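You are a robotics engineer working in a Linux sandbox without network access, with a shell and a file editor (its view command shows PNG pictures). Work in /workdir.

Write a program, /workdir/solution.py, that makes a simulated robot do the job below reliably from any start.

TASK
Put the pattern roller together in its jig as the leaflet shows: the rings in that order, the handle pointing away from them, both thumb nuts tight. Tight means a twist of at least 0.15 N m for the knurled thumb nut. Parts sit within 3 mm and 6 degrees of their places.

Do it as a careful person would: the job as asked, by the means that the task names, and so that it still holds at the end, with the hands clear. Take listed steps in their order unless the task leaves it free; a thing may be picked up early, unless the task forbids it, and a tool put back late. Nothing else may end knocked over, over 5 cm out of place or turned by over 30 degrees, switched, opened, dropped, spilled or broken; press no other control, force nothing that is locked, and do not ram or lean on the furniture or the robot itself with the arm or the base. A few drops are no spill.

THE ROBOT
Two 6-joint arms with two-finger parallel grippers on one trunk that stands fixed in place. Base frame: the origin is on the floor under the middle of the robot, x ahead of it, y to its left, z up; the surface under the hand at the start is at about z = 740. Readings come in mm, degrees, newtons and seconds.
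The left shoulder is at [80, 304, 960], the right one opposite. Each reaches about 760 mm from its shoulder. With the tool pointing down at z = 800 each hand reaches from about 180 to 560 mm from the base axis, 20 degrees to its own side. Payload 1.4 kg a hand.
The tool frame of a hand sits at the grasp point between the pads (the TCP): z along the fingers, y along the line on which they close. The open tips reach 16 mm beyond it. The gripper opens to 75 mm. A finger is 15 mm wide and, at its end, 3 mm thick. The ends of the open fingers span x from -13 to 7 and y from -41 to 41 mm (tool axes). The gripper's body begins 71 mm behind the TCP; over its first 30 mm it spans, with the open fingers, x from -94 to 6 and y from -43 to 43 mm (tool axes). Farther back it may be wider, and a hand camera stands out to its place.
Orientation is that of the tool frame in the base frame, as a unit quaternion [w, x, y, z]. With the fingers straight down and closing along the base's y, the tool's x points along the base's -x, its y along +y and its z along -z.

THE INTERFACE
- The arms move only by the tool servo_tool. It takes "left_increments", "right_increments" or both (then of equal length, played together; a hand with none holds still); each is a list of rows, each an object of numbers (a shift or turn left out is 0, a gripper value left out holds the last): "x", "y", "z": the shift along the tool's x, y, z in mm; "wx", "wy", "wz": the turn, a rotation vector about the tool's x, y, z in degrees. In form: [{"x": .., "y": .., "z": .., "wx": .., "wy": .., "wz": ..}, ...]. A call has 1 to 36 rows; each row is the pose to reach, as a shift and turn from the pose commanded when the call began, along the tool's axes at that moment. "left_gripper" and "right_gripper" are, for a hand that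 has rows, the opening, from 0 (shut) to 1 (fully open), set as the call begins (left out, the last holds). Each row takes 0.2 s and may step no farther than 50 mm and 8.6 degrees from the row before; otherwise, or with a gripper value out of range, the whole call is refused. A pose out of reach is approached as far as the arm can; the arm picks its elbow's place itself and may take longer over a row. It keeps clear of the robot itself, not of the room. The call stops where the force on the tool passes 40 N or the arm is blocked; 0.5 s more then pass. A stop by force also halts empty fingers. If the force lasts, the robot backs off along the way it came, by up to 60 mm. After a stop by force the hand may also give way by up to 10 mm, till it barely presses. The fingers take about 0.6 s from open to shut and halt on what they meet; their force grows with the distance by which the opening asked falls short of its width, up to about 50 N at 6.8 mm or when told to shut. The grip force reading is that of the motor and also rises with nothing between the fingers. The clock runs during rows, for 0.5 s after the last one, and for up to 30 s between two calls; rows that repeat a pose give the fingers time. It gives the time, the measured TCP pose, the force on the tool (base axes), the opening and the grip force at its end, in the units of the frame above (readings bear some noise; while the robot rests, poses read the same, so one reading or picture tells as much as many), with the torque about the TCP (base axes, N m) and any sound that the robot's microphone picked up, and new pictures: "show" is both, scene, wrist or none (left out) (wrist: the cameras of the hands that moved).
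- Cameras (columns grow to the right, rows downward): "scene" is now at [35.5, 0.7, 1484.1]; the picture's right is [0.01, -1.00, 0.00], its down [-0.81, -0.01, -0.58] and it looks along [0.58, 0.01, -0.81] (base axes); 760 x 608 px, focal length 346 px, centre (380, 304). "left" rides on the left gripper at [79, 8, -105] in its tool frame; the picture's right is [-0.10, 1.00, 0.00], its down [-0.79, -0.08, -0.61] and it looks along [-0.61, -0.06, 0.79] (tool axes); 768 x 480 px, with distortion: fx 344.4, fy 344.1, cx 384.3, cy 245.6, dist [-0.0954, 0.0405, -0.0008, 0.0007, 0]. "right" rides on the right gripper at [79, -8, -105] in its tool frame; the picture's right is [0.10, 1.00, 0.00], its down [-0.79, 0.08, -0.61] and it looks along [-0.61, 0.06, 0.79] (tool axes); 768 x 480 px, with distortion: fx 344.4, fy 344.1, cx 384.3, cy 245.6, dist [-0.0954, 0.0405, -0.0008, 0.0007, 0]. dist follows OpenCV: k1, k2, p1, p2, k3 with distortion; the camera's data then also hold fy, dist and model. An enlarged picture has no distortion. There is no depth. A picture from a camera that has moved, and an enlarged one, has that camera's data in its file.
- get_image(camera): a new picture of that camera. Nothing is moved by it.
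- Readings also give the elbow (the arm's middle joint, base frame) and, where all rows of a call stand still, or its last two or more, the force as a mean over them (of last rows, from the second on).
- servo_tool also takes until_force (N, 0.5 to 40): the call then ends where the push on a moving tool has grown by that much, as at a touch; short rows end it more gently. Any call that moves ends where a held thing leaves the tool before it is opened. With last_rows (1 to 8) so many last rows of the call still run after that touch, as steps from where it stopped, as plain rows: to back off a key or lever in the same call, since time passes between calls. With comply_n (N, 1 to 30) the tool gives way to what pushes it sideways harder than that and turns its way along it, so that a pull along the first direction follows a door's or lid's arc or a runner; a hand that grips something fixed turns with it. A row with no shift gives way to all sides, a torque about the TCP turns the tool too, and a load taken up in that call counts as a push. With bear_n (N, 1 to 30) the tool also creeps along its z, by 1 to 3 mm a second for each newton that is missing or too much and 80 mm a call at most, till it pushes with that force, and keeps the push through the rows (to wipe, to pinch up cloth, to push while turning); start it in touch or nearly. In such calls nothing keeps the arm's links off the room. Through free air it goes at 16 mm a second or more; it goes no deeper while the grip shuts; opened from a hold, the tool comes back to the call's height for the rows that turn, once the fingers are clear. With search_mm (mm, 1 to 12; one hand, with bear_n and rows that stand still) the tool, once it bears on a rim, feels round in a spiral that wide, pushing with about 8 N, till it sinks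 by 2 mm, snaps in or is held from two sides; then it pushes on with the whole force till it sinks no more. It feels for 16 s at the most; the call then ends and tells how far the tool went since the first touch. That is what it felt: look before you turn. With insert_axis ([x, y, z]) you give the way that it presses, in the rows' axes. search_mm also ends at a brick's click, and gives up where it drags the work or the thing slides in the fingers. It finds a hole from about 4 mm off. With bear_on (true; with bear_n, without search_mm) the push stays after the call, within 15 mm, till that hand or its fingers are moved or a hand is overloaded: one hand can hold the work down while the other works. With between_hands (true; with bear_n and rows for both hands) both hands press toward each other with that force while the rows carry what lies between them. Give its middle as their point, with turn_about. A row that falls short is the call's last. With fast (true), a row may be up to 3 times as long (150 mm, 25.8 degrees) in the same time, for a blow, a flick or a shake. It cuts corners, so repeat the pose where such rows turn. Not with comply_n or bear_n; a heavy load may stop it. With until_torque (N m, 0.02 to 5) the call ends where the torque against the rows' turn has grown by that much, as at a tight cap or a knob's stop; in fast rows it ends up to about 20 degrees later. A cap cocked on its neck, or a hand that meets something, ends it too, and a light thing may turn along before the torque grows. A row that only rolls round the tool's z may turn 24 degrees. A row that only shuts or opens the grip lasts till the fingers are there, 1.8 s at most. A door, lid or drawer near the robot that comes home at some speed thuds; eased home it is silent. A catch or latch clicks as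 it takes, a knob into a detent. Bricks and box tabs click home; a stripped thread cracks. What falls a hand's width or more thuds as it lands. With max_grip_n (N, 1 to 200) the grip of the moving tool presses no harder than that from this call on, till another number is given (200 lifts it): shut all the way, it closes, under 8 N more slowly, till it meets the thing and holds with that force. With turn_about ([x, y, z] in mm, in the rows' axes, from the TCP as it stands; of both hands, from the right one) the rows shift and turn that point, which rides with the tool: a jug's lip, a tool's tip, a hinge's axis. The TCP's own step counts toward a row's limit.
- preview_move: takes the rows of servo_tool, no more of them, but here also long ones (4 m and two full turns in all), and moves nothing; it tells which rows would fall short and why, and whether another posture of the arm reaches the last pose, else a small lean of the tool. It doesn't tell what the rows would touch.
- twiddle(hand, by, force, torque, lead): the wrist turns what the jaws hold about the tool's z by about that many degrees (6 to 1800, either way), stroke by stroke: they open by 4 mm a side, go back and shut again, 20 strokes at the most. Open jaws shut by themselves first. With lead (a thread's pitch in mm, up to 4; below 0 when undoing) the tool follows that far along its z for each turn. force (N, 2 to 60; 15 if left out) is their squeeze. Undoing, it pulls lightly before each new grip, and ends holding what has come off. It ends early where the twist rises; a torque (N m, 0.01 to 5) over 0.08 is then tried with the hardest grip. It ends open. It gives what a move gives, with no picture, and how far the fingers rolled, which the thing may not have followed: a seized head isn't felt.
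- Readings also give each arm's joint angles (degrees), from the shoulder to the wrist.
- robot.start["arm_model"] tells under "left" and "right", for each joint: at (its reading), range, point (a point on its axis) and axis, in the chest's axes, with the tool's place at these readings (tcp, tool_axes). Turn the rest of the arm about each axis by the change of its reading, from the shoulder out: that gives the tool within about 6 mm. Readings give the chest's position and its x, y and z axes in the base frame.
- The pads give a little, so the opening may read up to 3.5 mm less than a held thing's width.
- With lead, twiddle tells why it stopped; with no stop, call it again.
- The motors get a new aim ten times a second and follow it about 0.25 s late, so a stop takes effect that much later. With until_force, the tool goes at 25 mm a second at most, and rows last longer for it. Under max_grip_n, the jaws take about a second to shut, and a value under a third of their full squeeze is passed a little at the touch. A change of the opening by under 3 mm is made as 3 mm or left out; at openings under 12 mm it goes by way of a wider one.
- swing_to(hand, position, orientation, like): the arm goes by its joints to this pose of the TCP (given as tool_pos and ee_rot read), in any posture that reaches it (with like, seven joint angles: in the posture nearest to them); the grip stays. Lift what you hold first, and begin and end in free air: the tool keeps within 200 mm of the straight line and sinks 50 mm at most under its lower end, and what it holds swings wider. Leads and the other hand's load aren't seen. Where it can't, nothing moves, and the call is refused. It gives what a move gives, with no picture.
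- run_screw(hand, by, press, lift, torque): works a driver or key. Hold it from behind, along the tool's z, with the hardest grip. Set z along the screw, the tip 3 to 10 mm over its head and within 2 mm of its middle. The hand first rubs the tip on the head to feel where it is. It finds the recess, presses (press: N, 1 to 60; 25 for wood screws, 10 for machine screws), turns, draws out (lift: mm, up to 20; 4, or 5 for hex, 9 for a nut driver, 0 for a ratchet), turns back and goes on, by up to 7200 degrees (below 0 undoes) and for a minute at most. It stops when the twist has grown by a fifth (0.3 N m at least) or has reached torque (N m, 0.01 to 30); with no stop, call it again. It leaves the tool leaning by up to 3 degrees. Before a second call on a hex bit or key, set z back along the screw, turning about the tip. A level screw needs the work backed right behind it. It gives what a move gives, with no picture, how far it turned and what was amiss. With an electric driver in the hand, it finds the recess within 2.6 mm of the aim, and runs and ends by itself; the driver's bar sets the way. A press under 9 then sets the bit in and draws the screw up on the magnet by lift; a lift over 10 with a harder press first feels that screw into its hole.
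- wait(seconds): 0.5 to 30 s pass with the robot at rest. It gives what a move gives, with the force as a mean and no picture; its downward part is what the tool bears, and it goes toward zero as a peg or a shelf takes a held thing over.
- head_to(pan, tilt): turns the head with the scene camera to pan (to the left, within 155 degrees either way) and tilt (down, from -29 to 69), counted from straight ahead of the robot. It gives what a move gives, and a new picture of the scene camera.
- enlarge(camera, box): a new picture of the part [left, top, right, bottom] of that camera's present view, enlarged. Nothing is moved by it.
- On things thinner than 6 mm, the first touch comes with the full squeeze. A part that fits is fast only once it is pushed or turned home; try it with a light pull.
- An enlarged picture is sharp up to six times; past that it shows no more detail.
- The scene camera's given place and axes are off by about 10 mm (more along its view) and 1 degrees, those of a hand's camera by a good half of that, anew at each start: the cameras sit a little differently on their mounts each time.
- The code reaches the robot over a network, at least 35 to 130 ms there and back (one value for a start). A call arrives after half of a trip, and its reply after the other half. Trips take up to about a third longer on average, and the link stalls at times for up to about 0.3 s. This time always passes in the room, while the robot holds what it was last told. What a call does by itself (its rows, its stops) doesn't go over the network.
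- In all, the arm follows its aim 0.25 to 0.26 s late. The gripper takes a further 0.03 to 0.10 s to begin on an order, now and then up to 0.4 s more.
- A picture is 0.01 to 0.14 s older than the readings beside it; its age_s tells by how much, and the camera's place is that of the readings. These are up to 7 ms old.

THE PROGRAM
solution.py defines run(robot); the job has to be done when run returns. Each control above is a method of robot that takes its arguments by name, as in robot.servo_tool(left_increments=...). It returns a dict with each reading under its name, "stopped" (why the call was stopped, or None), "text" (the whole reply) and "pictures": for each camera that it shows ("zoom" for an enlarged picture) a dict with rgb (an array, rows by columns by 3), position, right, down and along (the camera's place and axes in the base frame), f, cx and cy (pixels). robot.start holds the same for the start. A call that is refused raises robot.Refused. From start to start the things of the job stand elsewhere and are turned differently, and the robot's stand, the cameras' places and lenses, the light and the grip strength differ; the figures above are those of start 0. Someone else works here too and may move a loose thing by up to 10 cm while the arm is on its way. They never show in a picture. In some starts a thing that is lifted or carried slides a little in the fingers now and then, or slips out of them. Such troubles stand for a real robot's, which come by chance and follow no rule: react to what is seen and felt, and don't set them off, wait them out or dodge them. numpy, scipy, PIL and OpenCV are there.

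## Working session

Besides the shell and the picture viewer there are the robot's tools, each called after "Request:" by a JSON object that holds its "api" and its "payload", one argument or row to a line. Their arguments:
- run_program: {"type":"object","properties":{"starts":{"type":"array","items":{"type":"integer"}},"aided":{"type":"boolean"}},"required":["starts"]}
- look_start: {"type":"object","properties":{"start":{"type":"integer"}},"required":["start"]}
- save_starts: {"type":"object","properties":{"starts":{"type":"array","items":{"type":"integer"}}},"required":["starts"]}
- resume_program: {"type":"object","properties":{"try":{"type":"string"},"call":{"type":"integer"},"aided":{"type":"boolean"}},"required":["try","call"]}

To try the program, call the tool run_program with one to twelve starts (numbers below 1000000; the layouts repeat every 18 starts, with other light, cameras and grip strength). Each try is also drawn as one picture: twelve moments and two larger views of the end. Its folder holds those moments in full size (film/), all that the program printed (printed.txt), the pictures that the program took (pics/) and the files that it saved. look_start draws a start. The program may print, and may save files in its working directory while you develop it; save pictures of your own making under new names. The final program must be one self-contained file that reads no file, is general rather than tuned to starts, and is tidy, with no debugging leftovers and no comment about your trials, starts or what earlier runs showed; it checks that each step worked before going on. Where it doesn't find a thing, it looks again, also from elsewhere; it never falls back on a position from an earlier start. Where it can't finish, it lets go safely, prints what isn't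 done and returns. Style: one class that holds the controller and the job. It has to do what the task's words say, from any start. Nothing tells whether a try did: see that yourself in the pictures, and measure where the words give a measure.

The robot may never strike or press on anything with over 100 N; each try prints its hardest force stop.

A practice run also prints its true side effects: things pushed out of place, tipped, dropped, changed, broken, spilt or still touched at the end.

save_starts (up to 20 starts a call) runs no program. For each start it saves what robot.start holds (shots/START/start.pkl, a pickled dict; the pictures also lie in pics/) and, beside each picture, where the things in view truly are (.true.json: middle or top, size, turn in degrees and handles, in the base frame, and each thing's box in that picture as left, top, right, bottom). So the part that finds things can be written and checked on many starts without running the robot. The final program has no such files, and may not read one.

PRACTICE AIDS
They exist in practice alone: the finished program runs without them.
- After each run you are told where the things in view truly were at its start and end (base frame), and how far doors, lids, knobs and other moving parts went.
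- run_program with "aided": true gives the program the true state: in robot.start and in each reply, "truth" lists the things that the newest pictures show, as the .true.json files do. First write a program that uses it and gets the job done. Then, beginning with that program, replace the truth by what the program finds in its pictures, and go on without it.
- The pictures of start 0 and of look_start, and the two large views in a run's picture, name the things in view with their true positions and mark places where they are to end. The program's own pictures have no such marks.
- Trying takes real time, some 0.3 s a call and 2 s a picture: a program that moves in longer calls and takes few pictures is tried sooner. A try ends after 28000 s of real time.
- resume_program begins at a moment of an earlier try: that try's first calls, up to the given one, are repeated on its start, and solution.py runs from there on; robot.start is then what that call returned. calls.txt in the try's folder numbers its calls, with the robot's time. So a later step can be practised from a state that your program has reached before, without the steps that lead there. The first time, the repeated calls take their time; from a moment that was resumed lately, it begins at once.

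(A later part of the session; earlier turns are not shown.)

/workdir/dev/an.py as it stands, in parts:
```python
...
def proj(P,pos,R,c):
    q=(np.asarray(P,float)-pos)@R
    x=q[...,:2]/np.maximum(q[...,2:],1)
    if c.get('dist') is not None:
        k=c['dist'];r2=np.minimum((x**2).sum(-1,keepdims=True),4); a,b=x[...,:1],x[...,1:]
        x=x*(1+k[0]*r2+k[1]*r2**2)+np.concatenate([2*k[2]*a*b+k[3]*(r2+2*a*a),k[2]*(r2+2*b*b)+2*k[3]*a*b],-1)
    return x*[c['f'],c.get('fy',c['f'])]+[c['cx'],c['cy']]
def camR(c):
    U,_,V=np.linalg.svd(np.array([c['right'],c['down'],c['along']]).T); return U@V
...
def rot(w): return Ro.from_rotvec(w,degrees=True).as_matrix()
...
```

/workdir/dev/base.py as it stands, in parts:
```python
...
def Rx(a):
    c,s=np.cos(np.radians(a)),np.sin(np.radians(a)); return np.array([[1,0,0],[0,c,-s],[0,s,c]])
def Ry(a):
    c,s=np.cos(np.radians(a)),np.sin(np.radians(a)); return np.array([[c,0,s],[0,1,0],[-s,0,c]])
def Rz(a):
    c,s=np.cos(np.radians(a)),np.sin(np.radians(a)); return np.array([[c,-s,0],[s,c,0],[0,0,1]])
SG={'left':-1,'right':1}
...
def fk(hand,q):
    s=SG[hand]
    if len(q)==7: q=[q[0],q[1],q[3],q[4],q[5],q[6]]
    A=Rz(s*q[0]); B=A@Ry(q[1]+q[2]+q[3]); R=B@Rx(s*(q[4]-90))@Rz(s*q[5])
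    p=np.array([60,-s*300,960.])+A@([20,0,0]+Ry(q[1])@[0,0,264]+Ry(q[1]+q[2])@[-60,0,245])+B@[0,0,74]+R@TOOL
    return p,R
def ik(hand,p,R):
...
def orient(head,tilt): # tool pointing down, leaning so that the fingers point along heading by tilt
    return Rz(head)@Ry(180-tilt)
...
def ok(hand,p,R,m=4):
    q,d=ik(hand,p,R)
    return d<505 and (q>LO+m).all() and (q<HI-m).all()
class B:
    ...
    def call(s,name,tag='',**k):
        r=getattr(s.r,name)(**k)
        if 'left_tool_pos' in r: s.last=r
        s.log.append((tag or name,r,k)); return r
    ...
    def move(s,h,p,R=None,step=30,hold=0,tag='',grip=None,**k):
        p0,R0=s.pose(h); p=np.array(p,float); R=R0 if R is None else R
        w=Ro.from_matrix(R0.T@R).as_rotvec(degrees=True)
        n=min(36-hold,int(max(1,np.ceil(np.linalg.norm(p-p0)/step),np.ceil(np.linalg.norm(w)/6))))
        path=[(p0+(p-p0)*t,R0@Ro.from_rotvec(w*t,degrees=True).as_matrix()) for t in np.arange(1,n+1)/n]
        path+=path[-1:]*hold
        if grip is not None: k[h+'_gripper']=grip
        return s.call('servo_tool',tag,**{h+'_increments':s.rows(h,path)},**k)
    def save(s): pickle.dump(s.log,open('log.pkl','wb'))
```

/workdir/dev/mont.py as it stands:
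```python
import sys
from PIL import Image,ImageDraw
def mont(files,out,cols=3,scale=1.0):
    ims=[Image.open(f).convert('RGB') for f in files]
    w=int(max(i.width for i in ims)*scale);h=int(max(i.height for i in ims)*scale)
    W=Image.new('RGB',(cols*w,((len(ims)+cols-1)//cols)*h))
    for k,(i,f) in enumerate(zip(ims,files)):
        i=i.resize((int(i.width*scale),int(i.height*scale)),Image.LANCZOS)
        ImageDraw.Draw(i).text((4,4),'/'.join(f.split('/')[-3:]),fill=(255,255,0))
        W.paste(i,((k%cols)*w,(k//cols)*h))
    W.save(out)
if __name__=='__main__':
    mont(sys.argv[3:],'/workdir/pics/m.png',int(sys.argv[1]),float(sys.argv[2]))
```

```bash
cd /workdir; cat > dev/an3.py <<'E'
from an import *
MT={'left':(np.array([78.64,7.95,-104.93]),rot([-28.41,-31.39,91.76])),'right':(np.array([80.51,-7.82,-104.5]),rot([-30.55,-27.69,81.11]))}
TOOLV=np.array([44.0,0,166.3])
def chain(h,q):
    s=SG[h]
    A=Rz(s*q[0]); o1=np.array([60,-s*300,960.]); o2=o1+A@[20,0,0]; A2=A@Ry(q[1]); o3=o2+A2@[0,0,264]; A3=A2@Ry(q[2]); o4=o3+A3@[-60,0,245]
    B=A3@Ry(q[3]); o5=o4+B@[0,0,74]; C=B@Rx(s*(q[4]-90)); R=C@Rz(s*q[5]); p=o5+R@TOOLV
    ax=np.array([[0,0,s],A[:,1],A[:,1],A[:,1],s*B[:,0],s*R[:,2]]); o=np.array([o1,o2,o3,o4,o5,o5])
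    com=[o1,(o2+o3)/2,(o3+o4)/2,o4+B@[0,0,50],o5+C@[0,0,20],o5+R@[5,0,70]];m=[0,1.4,1.0,.45,.4,.7]
    g=np.array([sum(ax[j]@np.cross(com[k]-o[j],[0,0,-9.81e-3*m[k]]) for k in range(j,6)) for j in range(6)])
    return p,R,g,ax,o
def q6(h,r): return np.array(r[h+'_joint angles'])[[0,1,3,4,5,6]]
def qcam(h,c):
    R=camR(c)@MT[h][1].T; p=c['position']-R@MT[h][0]
    return ik(h,p+R@[.3,0,0],R)[0]
def load(s,h):
    M,D=pickle.load(open(f'dev/cal{s}.pkl','rb'))
    d=[x for x in D if x['h']==h and x['pnp'] and len(x['obs'])>=4]
    for x in d:
        x['q']=qcam(h,x['cam']); x['g']=chain(h,x['q'])[2]; x['dq']=q6(h,x['r'])-q6(h,x['prev'])
        x['P']=np.array([M[o[0]][1] for o in x['obs']]);x['uv']=np.array([o[1] for o in x['obs']])
        p,R,g,ax,o=chain(h,x['q'])
        F=np.array(x['r'][h+'_wrist_force']);T=np.array(x['r'][h+'_ft_torque'])
        x['tau']=np.array([ax[j]@(np.cross(p-o[j],F)/1000+T) for j in range(6)])
    return d
SZ=dict(off=6,mount=6,grav=6,back=6,gain=6,base=6,tau=6,sin=12,gs=6)
def fit(d,h,use,show=True):
    names=list(use); n=sum(SZ[k] for k in names)
    def un(x):
        o={k:np.zeros(SZ[k]) for k in SZ};i=0
        for k in names:o[k]=x[i:i+SZ[k]];i+=SZ[k]
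        return o
    q0=np.mean([x['q'] for x in d],0)
    def pose(o,x):
        a=np.radians(x['q'])
        q=x['q']+o['off']+o['grav']*x['g']+o['back']*np.tanh(x['dq']/.3)+o['gain']*(x['q']-q0)/100+o['tau']*x['tau']+o['sin'][:6]*np.sin(a)+o['sin'][6:]*np.cos(a)+o['gs']*np.tanh(x['g']/.05)
        p,R=fk(h,q); p=p-R@[.3,0,0]
        b0=np.array([60,-SG[h]*300,900.]);Rb=rot(o['base'][3:]);p=b0+o['base'][:3]+Rb@(p-b0);R=Rb@R
        return p+R@(MT[h][0]+o['mount'][:3]),R@rot(o['mount'][3:])@MT[h][1]
    def res(v):
        o=un(v);return np.concatenate([(proj(x['P'],*pose(o,x),x['cam'])-x['uv']).ravel() for x in d]+[v*.1])
    r=least_squares(res,np.zeros(n),loss='soft_l1');o=un(r.x)
    E=np.array([np.r_[x['pnp'][0]-pose(o,x)[0],Ro.from_matrix(x['pnp'][1]@pose(o,x)[1].T).as_rotvec(degrees=True)] for x in d if len(x['obs'])>=6])
    print(h,use,'px rms %.2f'%np.sqrt((r.fun[:-n]**2).mean()),'pose',E.std(0))
    if show:
        for k in names: print('      ',k,o[k])
    return o
if __name__=='__main__':
  for s in(0,8,10):
    for h in SG:
        d=load(s,h);print('==',s,len(d))
        fit(d,h,['off','mount'],0)
        fit(d,h,['off','mount','grav'],0)
        fit(d,h,['off','mount','grav','back'],0)
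        fit(d,h,['off','mount','grav','back','base'],0)
        fit(d,h,['off','mount','grav','back','gain','base'],1)
E
time python3 dev/an3.py
```

```text
== 0 47
left ['off', 'mount'] px rms 1.05 pose [1.12 1.97 1.57 0.27 0.2  0.11]
left ['off', 'mount', 'grav'] px rms 0.85 pose [1.   2.08 1.35 0.29 0.17 0.11]
left ['off', 'mount', 'grav', 'back'] px rms 0.83 pose [1.01 2.15 1.34 0.31 0.17 0.1 ]
left ['off', 'mount', 'grav', 'back', 'base'] px rms 0.49 pose [0.63 0.48 0.45 0.06 0.12 0.07]
left ['off', 'mount', 'grav', 'back', 'gain', 'base'] px rms 0.48 pose [0.51 0.49 0.41 0.06 0.11 0.07]
       off [ 0.03 -0.62  0.01 -2.01  0.08  2.99]
       mount [ 7.6  -1.17 -5.69  0.08  0.11  0.5 ]
       grav [ 0.    0.13  0.11  0.09 -0.71  0.04]
       back [-0.06 -0.02  0.   -0.02 -0.03 -0.04]
       gain [ 0.27 -1.08 -0.29 -1.27 -1.27  0.11]
       base [-5.02  1.54 -5.1   0.19 -1.49 -0.03]
== 0 29
right ['off', 'mount'] px rms 1.55 pose [2.77 1.34 1.85 0.13 0.36 0.1 ]
right ['off', 'mount', 'grav'] px rms 1.36 pose [1.84 1.39 1.66 0.18 0.21 0.09]
right ['off', 'mount', 'grav', 'back'] px rms 1.14 pose [1.5  1.21 1.66 0.2  0.2  0.11]
right ['off', 'mount', 'grav', 'back', 'base'] px rms 0.55 pose [0.43 0.34 0.43 0.06 0.07 0.09]
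right ['off', 'mount', 'grav', 'back', 'gain', 'base'] px rms 0.52 pose [0.78 0.57 0.65 0.08 0.12 0.09]
       off [ 0.24 -3.    5.8   1.34  2.57 -4.51]
       mount [  3.79  -1.58 -11.44   0.22  -0.07  -1.2 ]
       grav [ 0.    0.6  -1.17  2.33  5.67  1.45]
       back [-0.08 -0.05  0.    0.02 -0.05 -0.05]
       gain [ 0.08 -6.48  1.41  2.54  4.74  0.08]
       base [ 5.78  8.14 -4.1  -0.17 -1.06  0.22]
== 8 39
left ['off', 'mount'] px rms 1.06 pose [0.85 0.81 1.56 0.15 0.17 0.1 ]
left ['off', 'mount', 'grav'] px rms 0.93 pose [0.69 0.54 1.89 0.16 0.15 0.1 ]
left ['off', 'mount', 'grav', 'back'] px rms 0.87 pose [0.64 0.55 1.98 0.15 0.14 0.09]
left ['off', 'mount', 'grav', 'back', 'base'] px rms 0.43 pose [0.53 0.59 0.62 0.07 0.11 0.07]
left ['off', 'mount', 'grav', 'back', 'gain', 'base'] px rms 0.40 pose [0.68 0.56 0.57 0.06 0.11 0.08]
       off [-0.17 -1.69  1.97 -1.05 -1.38 -3.36]
       mount [-1.77  1.37 -1.29  0.14 -0.11  0.05]
       grav [ 0.    0.26 -0.12  0.77 -1.67  1.48]
       back [-0.08 -0.03  0.01 -0.01 -0.04 -0.09]
       gain [ 0.56 -2.05  0.33  0.26 -2.22  0.22]
       base [ 2.35 -0.47 -1.98  0.2  -1.32  0.16]
== 8 47
right ['off', 'mount'] px rms 0.90 pose [0.67 1.21 0.85 0.09 0.14 0.09]
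right ['off', 'mount', 'grav'] px rms 0.72 pose [0.58 0.79 0.71 0.08 0.12 0.09]
right ['off', 'mount', 'grav', 'back'] px rms 0.59 pose [0.5  0.57 0.72 0.08 0.1  0.09]
right ['off', 'mount', 'grav', 'back', 'base'] px rms 0.51 pose [0.63 0.32 0.5  0.06 0.1  0.08]
right ['off', 'mount', 'grav', 'back', 'gain', 'base'] px rms 0.48 pose [0.67 0.4  0.52 0.06 0.08 0.08]
       off [ 0.04 -2.87  3.55  0.44  1.    1.29]
       mount [-5.4   0.74  7.56 -0.43 -0.47  0.34]
       grav [ 0.    0.42 -0.64  1.58 -0.35  0.95]
       back [-0.07 -0.03 -0.01 -0.03 -0.04 -0.06]
       gain [ 0.34 -4.28  0.87  1.56 -0.77  0.13]
       base [ 3.12  1.71 -1.84 -0.25 -0.36  0.05]
== 10 47
left ['off', 'mount'] px rms 1.33 pose [1.3  1.85 0.99 0.27 0.18 0.12]
left ['off', 'mount', 'grav'] px rms 1.06 pose [1.32 1.79 0.67 0.19 0.24 0.11]
left ['off', 'mount', 'grav', 'back'] px rms 0.96 pose [1.35 1.77 0.73 0.19 0.23 0.11]
left ['off', 'mount', 'grav', 'back', 'base'] px rms 0.66 pose [0.57 0.45 0.46 0.08 0.1  0.11]
left ['off', 'mount', 'grav', 'back', 'gain', 'base'] px rms 0.64 pose [0.55 0.49 0.41 0.08 0.1  0.1 ]
       off [ 0.2  -4.3   2.47 -0.87  1.36  3.92]
       mount [ 1.17 -2.68  6.84 -0.6  -0.3   2.11]
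       grav [-0.    0.57 -0.62  0.96 -0.98  0.45]
       back [-0.1  -0.04  0.01 -0.01 -0.07 -0.1 ]
       gain [ 0.4  -6.26  0.39 -0.64 -1.93  0.2 ]
       base [-5.73  0.19 -4.91  0.   -0.63 -0.2 ]
== 10 48
right ['off', 'mount'] px rms 0.76 pose [0.68 0.86 0.68 0.1  0.12 0.09]
right ['off', 'mount', 'grav'] px rms 0.69 pose [0.53 0.47 0.7  0.07 0.08 0.09]
right ['off', 'mount', 'grav', 'back'] px rms 0.61 pose [0.49 0.49 0.75 0.07 0.08 0.09]
right ['off', 'mount', 'grav', 'back', 'base'] px rms 0.55 pose [0.62 0.52 0.56 0.08 0.12 0.09]
right ['off', 'mount', 'grav', 'back', 'gain', 'base'] px rms 0.52 pose [0.76 0.62 0.71 0.09 0.12 0.09]
       off [-0.   -4.8   7.38  0.19  0.49 -3.  ]
       mount [ 4.9  -2.33  0.83 -0.08  0.13  1.49]
       grav [ 0.    0.69 -1.5   2.43 -0.61  0.93]
       back [-0.08 -0.02 -0.01 -0.01 -0.05 -0.05]
       gain [ 0.28 -8.55  0.85  1.46 -1.36  0.12]
       base [-0.56  2.29 -2.74 -0.25 -0.13  0.01]
real	0m51.393s
user	1m20.193s
sys	0m0.232s
```

```bash
cd /workdir; cat > dev/an4.py <<'E'
from an3 import *
out={}
for s in (0,8,10):
  for h in SG:
    o=fit(load(s,h),h,['off','mount','grav','base'],1)
    out[s,h]={k:o[k].round(3).tolist() for k in('off','mount','grav','base')}
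open('dev/calib.txt','w').write('CAL='+repr(out)+'\n')
E
python3 dev/an4.py | head -32
cat > dev/base2.py <<'E'
def rot(w): return Ro.from_rotvec(w,degrees=True).as_matrix()
MT={'left':(np.array([78.64,7.95,-104.93]),rot([-28.41,-31.39,91.76])),'right':(np.array([80.51,-7.82,-104.5]),rot([-30.55,-27.69,81.11]))}
def grav(h,q):
    s=SG[h]
    A=Rz(s*q[0]); o1=np.array([60,-s*300,960.]); o2=o1+A@[20,0,0]; A2=A@Ry(q[1]); o3=o2+A2@[0,0,264]; A3=A2@Ry(q[2]); o4=o3+A3@[-60,0,245]
    B=A3@Ry(q[3]); o5=o4+B@[0,0,74]; C=B@Rx(s*(q[4]-90)); R=C@Rz(s*q[5])
    ax=np.array([[0,0,s],A[:,1],A[:,1],A[:,1],s*B[:,0],s*R[:,2]]); o=np.array([o1,o2,o3,o4,o5,o5])
    com=[o1,(o2+o3)/2,(o3+o4)/2,o4+B@[0,0,50],o5+C@[0,0,20],o5+R@[5,0,70]];m=[0,1.4,1.0,.45,.4,.7]
    return np.array([sum(ax[j]@np.cross(com[k]-o[j],[0,0,-9.81e-3*m[k]]) for k in range(j,6)) for j in range(6)])
class C(B):
    def __init__(s,robot,start):
        super().__init__(robot); s.cal={h:{k:np.array(v) for k,v in CAL[start,h].items()} for h in SG}
    def to_true(s,h,p,R):
        o=s.cal[h];q=ik(h,p+R@[.3,0,0],R)[0]; p,R=fk(h,q+o['off']+o['grav']*grav(h,q)); p=p-R@[.3,0,0]
        b0=np.array([60,-SG[h]*300,900.]);Rb=rot(o['base'][3:]); return b0+o['base'][:3]+Rb@(p-b0),Rb@R
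    def to_read(s,h,p,R):
        a,A=np.array(p,float),R
        for i in range(5):
            t,T=s.to_true(h,a,A); a=a+p-t; A=R@T.T@A
        return a,A
    def true(s,h): return s.to_true(h,*s.pose(h))
    def go(s,h,p,R=None,**k):
        R=s.true(h)[1] if R is None else R
        a,A=s.to_read(h,np.array(p,float),R)
        if not ok(h,a,A,0): print('   unreachable?',np.round(ik(h,a,A)[0]),ik(h,a,A)[1])
        return s.move(h,a,A,**k)
    def cam(s,h):
        p,R=s.true(h);m=s.cal[h]['mount']; return p+R@(MT[h][0]+m[:3]),R@rot(m[3:])@MT[h][1]
    def zoom(s,h,P,z=6,tag='zoom'):
        p,R=s.cam(h);q=(np.array(P)-p)@R;x=q[:2]/q[2];r2=x@x;u,v=x*(1-.0954*r2+.0405*r2*r2)*344.3+[384.3,245.6]
        w,hh=384/z,240/z;u=np.clip(u,w,768-w);v=np.clip(v,hh,480-hh)
        r=s.call('enlarge',tag,camera=h,box=[int(u-w),int(v-hh),int(u-w)+int(2*w),int(v-hh)+int(2*hh)]); r['truecam']=(p,R); return r
E
cat dev/base.py dev/calib.txt dev/base2.py > solution.py; cat >> solution.py <<'E'
def run(robot):
    b=C(robot,10); out=open('out.txt','w')
    def P(*a): print(*a,file=out)
    for h,y in (('left',450),('right',-450)):
        b.move(h,[230,y,1020],orient(0,0))
    def look(h,name,T,head,tilts,z,up=30):
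        for a in tilts:
            R=orient(head,a); p=np.array(T)+R@[-.6,0,.8]*-up
            p[2]=max(p[2],T[2]+25)
            pp=b.true(h)[0]
            b.go(h,[pp[0],pp[1],max(pp[2],860)]); b.go(h,[p[0],p[1],max(p[2],860)],R)
            b.go(h,p,R,hold=2)
            b.zoom(h,T,z,name)
    h='left'
    b.go(h,[330,330,900],orient(0,0))
    look(h,'teal',[293,318,762],0,[-30,25],2.6)
    look(h,'yellow',[365,295,762],0,[-30,25],2.6)
    look(h,'pink',[292,113,762],-30,[-30,25],2.6)
    look(h,'bush',[389,130,757],-30,[-10,25],4.5)
    look(h,'nut',[379,83,760],-30,[-10,38],4.5)
    b.go(h,[330,200,950],orient(-30,25))
    b.go(h,[465,105,925],orient(-25,25),hold=2)
    b.zoom(h,[470,115,882],3.5,'tipL');b.zoom(h,[470,65,882],3.5,'tipR');b.zoom(h,[470,90,760],2.5,'jig')
    for g in(0.6,0.3,0,1):
        b.call('servo_tool','fing',left_increments=[{}]*4,left_gripper=g,show='wrist')
        p,R=b.true(h); b.zoom(h,p+R@[0,0,5],2.5 if g>.5 else 5,'fingz')
    b.go(h,[400,200,950],orient(-25,25))
    r=b.call('get_image',camera='left'); P('get_image keys',list(r))
    for i in range(3):
        r=b.call('wait',seconds=.5); P('wait',r['left_tool_pos'],r['left_ee_rot'],r['left_wrist_force'])
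    for ax in 'xyz':
        for d in [.5]*6+[-.5]*10+[.5]*4:
            r=b.call('servo_tool',left_increments=[{ax:d}]);P(ax,d,r['time_s'],r['left_tool_pos'],r['left_wrist_force'],r['left_joint angles'])
    b.move(h,[230,450,1020],orient(0,0))
    h='right'
    b.go(h,[330,-230,900],orient(0,0))
    look(h,'plate',[400,-130,763],30,[-20,25],1.6)
    look(h,'sleeve',[454,-111,780],20,[-10,30],2.6,45)
    look(h,'head',[525-37,-268+35,768],0,[-5,30],3)
    look(h,'handle',[525,-268,764],45,[10],1.3,60)
    b.move(h,[230,-450,1020],orient(0,0))
    b.save()
E
```

```text
left ['off', 'mount', 'grav', 'base'] px rms 0.56 pose [0.57 0.5  0.41 0.07 0.12 0.09]
       off [ 0.   -0.18  0.38 -3.03  0.05  2.96]
       mount [ 7.74 -1.17 -6.77  0.05  0.11  0.53]
       grav [-0.    0.08  0.21  0.47  0.48  0.31]
       base [-5.59  1.38 -1.6   0.22 -1.38  0.01]
right ['off', 'mount', 'grav', 'base'] px rms 0.67 pose [0.5  0.41 0.38 0.05 0.07 0.09]
       off [ 0.23  0.48  1.88  1.62  2.62 -4.33]
       mount [  2.53  -1.36 -13.     0.33  -0.05  -1.4 ]
       grav [ 0.    0.03 -0.37  0.92  0.98  1.64]
       base [ 6.9   8.46 -7.26  0.03 -1.23  0.23]
left ['off', 'mount', 'grav', 'base'] px rms 0.53 pose [0.48 0.54 0.52 0.08 0.08 0.09]
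       off [-0.21  0.74  0.32 -1.32 -1.47 -3.3 ]
       mount [-2.46  1.23  1.01  0.04  0.05  0.19]
       grav [0.   0.04 0.14 0.84 1.53 2.88]
       base [-0.61  0.42  1.79  0.07 -1.48  0.2 ]
right ['off', 'mount', 'grav', 'base'] px rms 0.60 pose [0.58 0.41 0.52 0.07 0.1  0.08]
       off [ 0.11  0.06 -0.05  0.47  1.04  1.43]
       mount [-5.92  0.84  6.61 -0.43 -0.38  0.31]
       grav [0.   0.02 0.03 0.47 0.52 1.36]
       base [ 2.57  0.71 -3.11 -0.14 -0.53  0.1 ]
left ['off', 'mount', 'grav', 'base'] px rms 0.80 pose [0.51 0.62 0.38 0.1  0.1  0.11]
       off [ 0.15 -0.17 -0.64 -2.18  1.35  3.86]
       mount [ 1.11 -2.68  5.94 -0.65 -0.26  2.14]
       grav [-0.    0.05  0.21  0.54  1.06  0.24]
       base [-7.14 -0.06  0.1   0.   -0.53 -0.15]
right ['off', 'mount', 'grav', 'base'] px rms 0.64 pose [0.54 0.51 0.45 0.07 0.11 0.08]
       off [ 0.03 -0.13  1.54  0.07  0.51 -2.96]
       mount [ 4.38 -2.29 -1.48 -0.11  0.25  1.5 ]
       grav [ 0.    0.   -0.33  0.85  0.76  1.27]
       base [-0.66  1.87 -4.55 -0.17 -0.27  0.04]
```

Request:
{"api": "run_program", "payload": {
  "starts": [10]
}}

```text
start 10: the program ran to its end; ended at 164 s after 152 calls; force stops 2, the hardest at 88 N; side effects: none; picture: runs/006_start10/film.png
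truly, at the start (base frame, mm): white bush middle [287.0, -65.0, 756.0], turned -73.0 degrees; teal pattern ring middle [293.0, 318.0, 760.0], turned 14.0 degrees; yellow pattern ring middle [527.0, 142.0, 760.0], turned 45.0 degrees; pink pattern ring middle [510.0, 289.0, 760.0], turned 116.0 degrees; pink pattern ring middle [292.0, 113.0, 760.0], turned 31.0 degrees; teal pattern ring middle [560.0, 365.0, 760.0], turned -143.0 degrees; yellow pattern ring middle [365.0, 295.0, 760.0], turned 149.0 degrees; white bush middle [389.0, 130.0, 756.0], turned 130.0 degrees; black sleeve middle [516.0, -93.0, 774.0], turned 14.0 degrees; black sleeve middle [454.0, -111.0, 774.0], turned -18.0 degrees; wooden handle middle [525.0, -268.0, 764.0], turned -44.0 degrees; side plate middle [400.0, -130.0, 761.0], turned -87.0 degrees; knurled thumb nut middle [529.0, -6.0, 759.0], turned 78.0 degrees; knurled thumb nut middle [379.0, 83.0, 759.0], turned 61.0 degrees; roller frame middle [470.0, 90.0, 823.0], turned -90.0 degrees; roller project board middle [435.0, 70.0, 753.0], turned -90.0 degrees
truly, at the end (base frame, mm): white bush middle [287.0, -65.0, 756.0], turned -72.0 degrees; teal pattern ring middle [293.0, 318.0, 760.0], turned 14.0 degrees; yellow pattern ring middle [527.0, 142.0, 760.0], turned 45.0 degrees; pink pattern ring middle [510.0, 289.0, 760.0], turned 116.0 degrees; pink pattern ring middle [292.0, 113.0, 760.0], turned 31.0 degrees; teal pattern ring middle [560.0, 365.0, 760.0], turned -142.0 degrees; yellow pattern ring middle [365.0, 295.0, 760.0], turned 149.0 degrees; white bush middle [389.0, 130.0, 756.0], turned 130.0 degrees; black sleeve middle [516.0, -93.0, 774.0], turned 14.0 degrees; black sleeve middle [454.0, -111.0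, 774.0], turned -17.0 degrees; wooden handle middle [521.0, -210.0, 764.0], turned -34.0 degrees; side plate middle [400.0, -130.0, 761.0], turned -87.0 degrees; knurled thumb nut middle [529.0, -6.0, 759.0], turned 78.0 degrees; knurled thumb nut middle [379.0, 83.0, 759.0], turned 61.0 degrees
   unreachable? [ 0. 52. 70. 91. 88. -3.] 456.1864729241942
   unreachable? [ 0. 52. 70. 91. 88. -3.] 454.2941325487755
   unreachable? [35. 50. 74. 89. 85.  1.] 446.6995384259626
   unreachable? [35. 50. 74. 89. 85.  1.] 447.4916795410162
   unreachable? [27. 58. 51. 91. 90. -0.] 488.8182905217318
   unreachable? [27. 58. 51. 91. 90.  0.] 488.9181699051097
```

```bash
cd /workdir; python3 - <<'E'
import pickle
L=pickle.load(open('runs/006_start10/log.pkl','rb'))
for i,(t,r,k) in enumerate(L):
    if r.get('stopped'): print(i,t,r['text'][:900]); print('prev',L[i-1][1].get('left_tool_pos'),L[i-1][1].get('right_tool_pos'),L[i-1][0])
print([(i,t) for i,(t,r,k) in enumerate(L) if 'zoom' in r.get('pictures',{})])
E
cut -c1-150 runs/006_start10/out.txt | head -46
```

```text
30 servo_tool time_s: 41.9
left_tool_pos: [414.0, 143.5, 818.3]
left_ee_rot: [-0.025, 0.293, 0.954, 0.052]
left_wrist_force: [-2.8, 1.3, 7.4]
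left_mean force: [-1.24, 1.96, 44.74]
left_ft_torque: [-0.12, -0.68, -0.08]
left_gripper_width: 75.0
left_grip_force: 0.1
left_joint angles: [27.0, 46.1, 0.0, 78.4, 59.4, 95.4, -6.9]
left_elbow: [246.9, 204.9, 1142.9]
right_tool_pos: [229.2, -449.8, 1020.6]
right_ee_rot: [0.002, 0.0, 1.0, -0.003]
right_wrist_force: [1.3, -0.1, -0.1]
right_mean force: [1.8, -1.03, 0.75]
right_ft_torque: [-0.02, -0.03, 0.0]
right_gripper_width: 75.0
right_grip_force: 0.2
right_joint angles: [-35.1, -2.2, 0.0, 97.5, 84.4, 90.1, -35.0]
right_elbow: [68.0, -306.0, 1223.9]
left joints allow a turn about the tool's z of: [110.0, -130.0]
chest position: [-0.1, -0.0, 960.2]
chest axes: [[1.0, 0.0, 0.0001], [0.0, 1.0, 0.0], [-0.0001, 0.0, 1.0]]
head pan, tilt: [2.9, 61.8]
stops so far: 1,
prev [377.2, 140.4, 866.7] [229.2, -449.6, 1020.6] servo_tool
38 servo_tool time_s: 50.8
left_tool_pos: [371.2, 97.3, 842.2]
left_ee_rot: [-0.102, 0.283, 0.954, 0.018]
left_wrist_force: [-4.8, 2.9, 0.9]
left_ft_torque: [0.08, -0.07, 0.01]
left_gripper_width: 75.0
left_grip_force: 0.0
left_joint angles: [32.6, 49.2, 0.0, 69.4, 73.3, 88.7, -0.6]
left_elbow: [245.0, 181.9, 1132.9]
right_tool_pos: [229.2, -449.9, 1020.6]
right_ee_rot: [0.002, 0.001, 1.0, -0.003]
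right_wrist_force: [0.0, 0.5, 0.6]
right_ft_torque: [-0.02, 0.0, -0.02]
right_gripper_width: 75.0
right_grip_force: 0.0
right_joint angles: [-35.1, -2.2, 0.0, 97.5, 84.4, 90.1, -35.0]
right_elbow: [68.0, -306.0, 1223.9]
left joints allow a turn about the tool's z of: [120.0, -120.0]
chest position: [0.0, -0.0, 960.2]
chest axes: [[1.0, 0.0, 0.0], [0.0, 1.0, 0.0], [0.0, 0.0, 1.0]]
head pan, tilt: [2.9, 61.8]
stops so far: 2, the hardest at 88 N
stopped in row 3 (left hand): the force on the tool passed its li
prev [370.8, 97.0, 866.1] [229.2, -449.9, 1020.6] servo_tool
[(7, 'teal'), (11, 'teal'), (15, 'yellow'), (19, 'yellow'), (23, 'pink'), (27, 'pink'), (31, 'bush'), (35, 'bush'), (39, 'nut'), (43, 'nut'), (46, 'tipL'), (47, 'tipR'), (48, 'jig'), (50, 'fingz'), (52, 'fingz'), (54, 'fingz'), (56, 'fingz'), (127, 'plate'), (131, 'plate'), (135, 'sleeve'), (139, 'sleeve'), (143, 'head'), (147, 'head'), (151, 'handle')]
get_image keys ['stopped', 'text', 'taken', 'pictures']
wait [405.4, 199.6, 949.3] [0.199, 0.241, 0.949, -0.051] [1.7, -0.9, 1.0]
wait [405.4, 199.6, 949.3] [0.199, 0.241, 0.949, -0.051] [2.6, -0.5, 0.2]
wait [405.4, 199.6, 949.3] [0.199, 0.241, 0.949, -0.051] [2.1, -0.9, 0.9]
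x 0.5 73.3 [405.1, 200.5, 949.7] [3.6, -1.1, -0.3] [15.1, 7.5, 0.0, 104.0, 45.4, 84.6, -12.3]
x 0.5 74.2 [403.6, 201.1, 948.6] [3.7, -1.1, -0.3] [15.1, 7.3, 0.0, 104.5, 45.3, 84.7, -12.3]
x 0.5 75.0 [403.8, 201.5, 948.5] [1.1, -0.3, 0.3] [15.0, 7.3, 0.0, 104.5, 45.3, 84.6, -12.4]
x 0.5 75.8 [402.4, 201.7, 947.8] [4.8, -1.8, 1.6] [15.0, 7.2, 0.0, 104.7, 45.3, 84.6, -12.5]
x 0.5 76.8 [402.3, 201.8, 947.6] [2.5, -0.5, 0.3] [15.0, 7.2, 0.0, 104.7, 45.3, 84.6, -12.5]
x 0.5 77.6 [401.2, 202.0, 947.2] [2.6, -1.1, 1.1] [15.0, 6.9, 0.0, 105.2, 45.1, 84.6, -12.5]
x -0.5 78.4 [401.2, 202.1, 947.2] [3.4, -0.4, 0.5] [15.0, 6.9, 0.0, 105.2, 45.1, 84.6, -12.5]
x -0.5 79.2 [401.7, 201.7, 947.8] [-1.5, 0.3, -1.0] [15.0, 6.9, 0.0, 105.0, 45.1, 84.6, -12.5]
x -0.5 80.0 [401.8, 202.1, 948.1] [0.5, -0.8, -2.2] [15.0, 6.9, 0.0, 105.0, 45.1, 84.6, -12.5]
x -0.5 80.8 [403.2, 201.5, 949.4] [-2.4, -0.1, -1.8] [15.0, 7.0, 0.0, 104.7, 45.2, 84.6, -12.5]
x -0.5 81.6 [404.3, 201.2, 949.8] [-3.1, 0.1, -1.5] [15.0, 7.2, 0.0, 104.4, 45.2, 84.6, -12.5]
x -0.5 82.5 [404.3, 201.2, 949.8] [-2.5, 0.2, -0.1] [15.0, 7.2, 0.0, 104.4, 45.2, 84.6, -12.5]
x -0.5 83.3 [405.0, 201.5, 949.8] [-3.7, 0.1, -1.1] [15.0, 7.3, 0.0, 104.2, 45.3, 84.5, -12.5]
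x -0.5 84.1 [405.7, 200.5, 950.0] [-2.1, -0.2, -0.4] [15.0, 7.5, 0.0, 104.0, 45.3, 84.5, -12.5]
x -0.5 84.9 [406.0, 200.0, 950.0] [-5.0, 1.5, -1.3] [15.1, 7.6, 0.0, 103.9, 45.3, 84.6, -12.5]
x -0.5 85.7 [406.2, 200.4, 950.1] [-1.4, -0.5, 0.0] [15.0, 7.6, 0.0, 103.8, 45.3, 84.5, -12.5]
x 0.5 86.5 [406.2, 200.4, 950.1] [-2.0, 0.5, -1.3] [15.0, 7.6, 0.0, 103.8, 45.3, 84.5, -12.5]
x 0.5 87.3 [405.8, 200.4, 949.9] [2.8, -0.3, -0.1] [15.1, 7.5, 0.0, 103.9, 45.3, 84.6, -12.5]
x 0.5 88.1 [404.9, 200.5, 949.8] [3.2, 0.1, 0.9] [15.1, 7.4, 0.0, 104.1, 45.3, 84.6, -12.5]
x 0.5 88.9 [404.9, 200.5, 949.8] [2.9, -0.6, 0.5] [15.1, 7.4, 0.0, 104.1, 45.3, 84.6, -12.5]
y 0.5 89.7 [404.9, 200.7, 949.7] [2.7, -0.8, 1.2] [15.0, 7.4, 0.0, 104.1, 45.3, 84.5, -12.5]
y 0.5 90.6 [405.0, 201.3, 949.4] [3.1, -0.6, 1.8] [14.9, 7.4, 0.0, 104.2, 45.3, 84.5, -12.5]
y 0.5 91.4 [404.5, 202.3, 949.1] [2.3, -1.5, -0.2] [14.8, 7.4, 0.0, 104.3, 45.3, 84.4, -12.7]
y 0.5 92.2 [404.7, 202.7, 948.9] [-1.1, -1.0, -0.6] [14.7, 7.4, 0.0, 104.3, 45.3, 84.5, -12.7]
y 0.5 93.0 [404.7, 202.7, 948.9] [-1.1, -0.2, 0.7] [14.7, 7.4, 0.0, 104.3, 45.3, 84.5, -12.7]
y 0.5 93.8 [405.7, 203.5, 948.9] [-3.2, 0.6, -1.1] [14.6, 7.6, 0.0, 104.1, 45.3, 84.4, -12.8]
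y -0.5 94.6 [406.2, 202.9, 949.9] [-2.7, 0.7, -1.0] [14.6, 7.5, 0.0, 103.9, 45.4, 84.4, -12.8]
y -0.5 95.5 [406.0, 203.1, 949.7] [1.3, -0.5, -0.2] [14.6, 7.5, 0.0, 104.0, 45.4, 84.4, -12.8]
y -0.5 96.3 [405.9, 202.5, 949.7] [1.9, -0.2, 0.7] [14.7, 7.5, 0.0, 104.0, 45.4, 84.4, -12.8]
y -0.5 97.1 [404.5, 201.8, 949.1] [2.6, 0.0, 0.4] [14.9, 7.4, 0.0, 104.2, 45.4, 84.4, -12.7]
y -0.5 97.9 [403.7, 201.4, 948.8] [2.4, -0.7, 0.3] [15.0, 7.4, 0.0, 104.4, 45.4, 84.5, -12.7]
y -0.5 98.7 [403.3, 200.9, 949.4] [3.1, 0.3, 1.0] [15.1, 7.2, 0.0, 104.4, 45.4, 84.5, -12.6]
y -0.5 99.5 [403.2, 200.4, 949.2] [0.8, 0.0, -0.1] [15.1, 7.2, 0.0, 104.4, 45.4, 84.5, -12.6]
y -0.5 100.3 [403.2, 199.8, 949.2] [-0.8, 0.2, -1.4] [15.2, 7.2, 0.0, 104.4, 45.4, 84.5, -12.5]
y -0.5 101.1 [402.8, 199.3, 949.2] [0.2, 0.5, 0.2] [15.3, 7.2, 0.0, 104.4, 45.4, 84.5, -12.4]
y -0.5 101.9 [402.5, 198.8, 949.6] [1.3, 0.5, 1.6] [15.4, 7.2, 0.0, 104.4, 45.4, 84.4, -12.3]
y 0.5 102.7 [402.5, 198.8, 949.7] [0.7, -0.2, 0.8] [15.4, 7.1, 0.0, 104.4, 45.4, 84.5, -12.3]
y 0.5 103.5 [402.7, 199.6, 949.7] [2.0, 0.4, 1.5] [15.2, 7.1, 0.0, 104.4, 45.4, 84.4, -12.3]
y 0.5 104.3 [402.7, 199.6, 949.7] [2.5, -0.9, 0.8] [15.2, 7.1, 0.0, 104.4, 45.4, 84.5, -12.3]
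y 0.5 105.2 [403.6, 199.5, 949.7] [-2.5, 0.4, 0.2] [15.2, 7.3, 0.0, 104.2, 45.4, 84.5, -12.3]
z 0.5 106.0 [403.5, 200.0, 948.9] [-1.9, 0.5, -0.3] [15.2, 7.3, 0.0, 104.4, 45.3, 84.5, -12.3]
z 0.5 106.8 [403.9, 199.9, 948.3] [-1.1, -0.5, 0.8] [15.1, 7.4, 0.0, 104.4, 45.2, 84.4, -12.4]
```

```bash
cd /workdir; python3 dev/mont.py 3 0.8 $(ls runs/006_start10/pics/*zoom.png | sed -n '1,2p;4p;6,13p;17p')
```

```text
(no output)
```

View /workdir/pics/m.png

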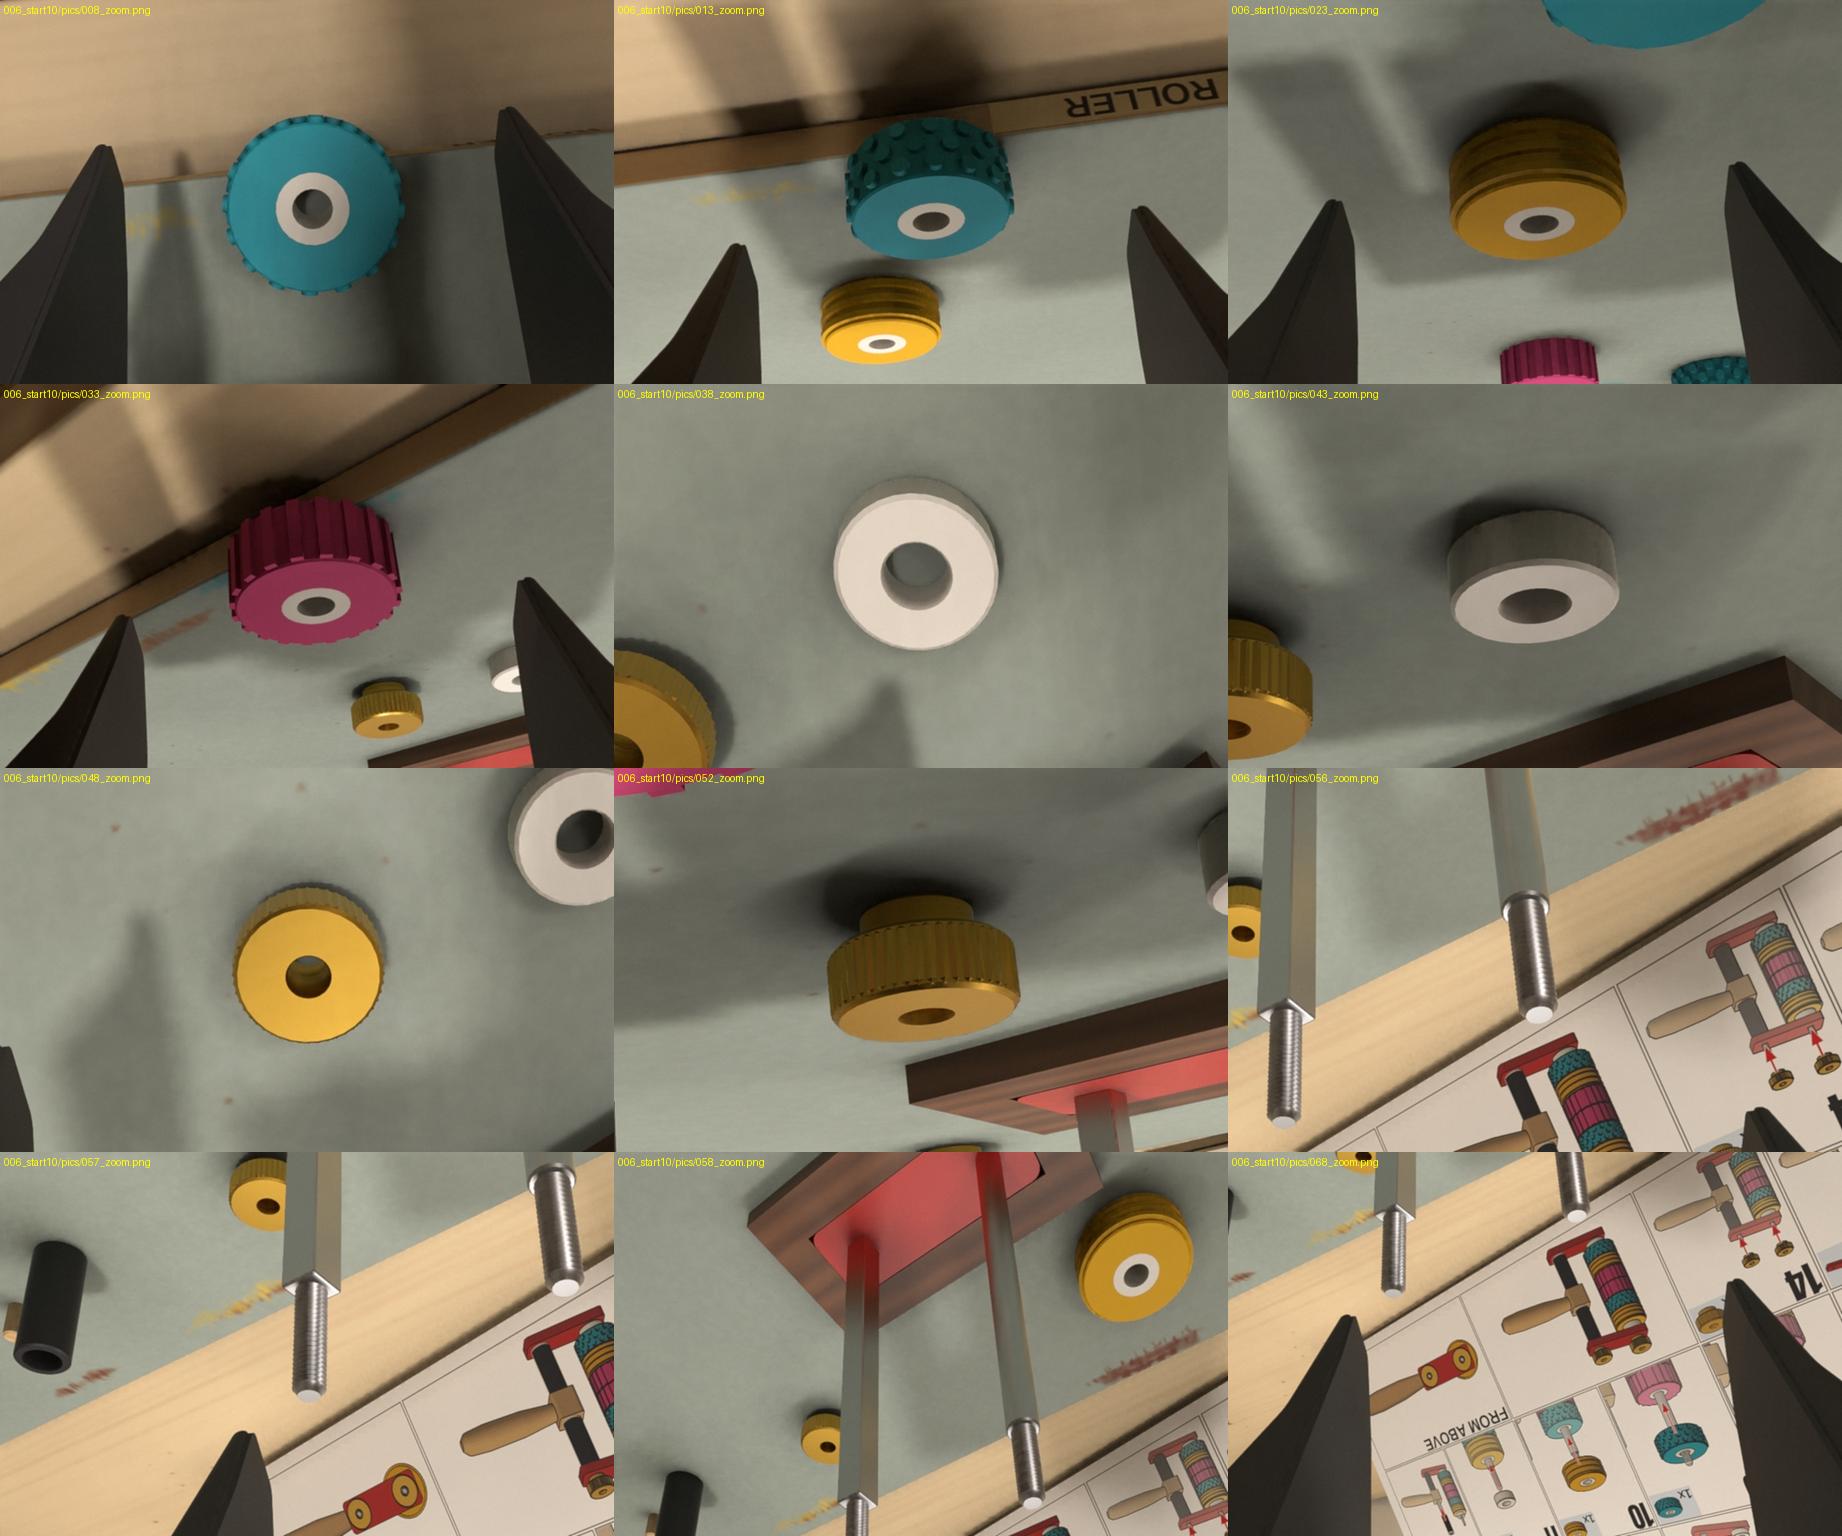

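```bash
cd /workdir; python3 dev/mont.py 3 0.8 $(ls runs/006_start10/pics/*zoom.png | sed -n '15p;16p;18,24p')
```

```text
(no output)
```

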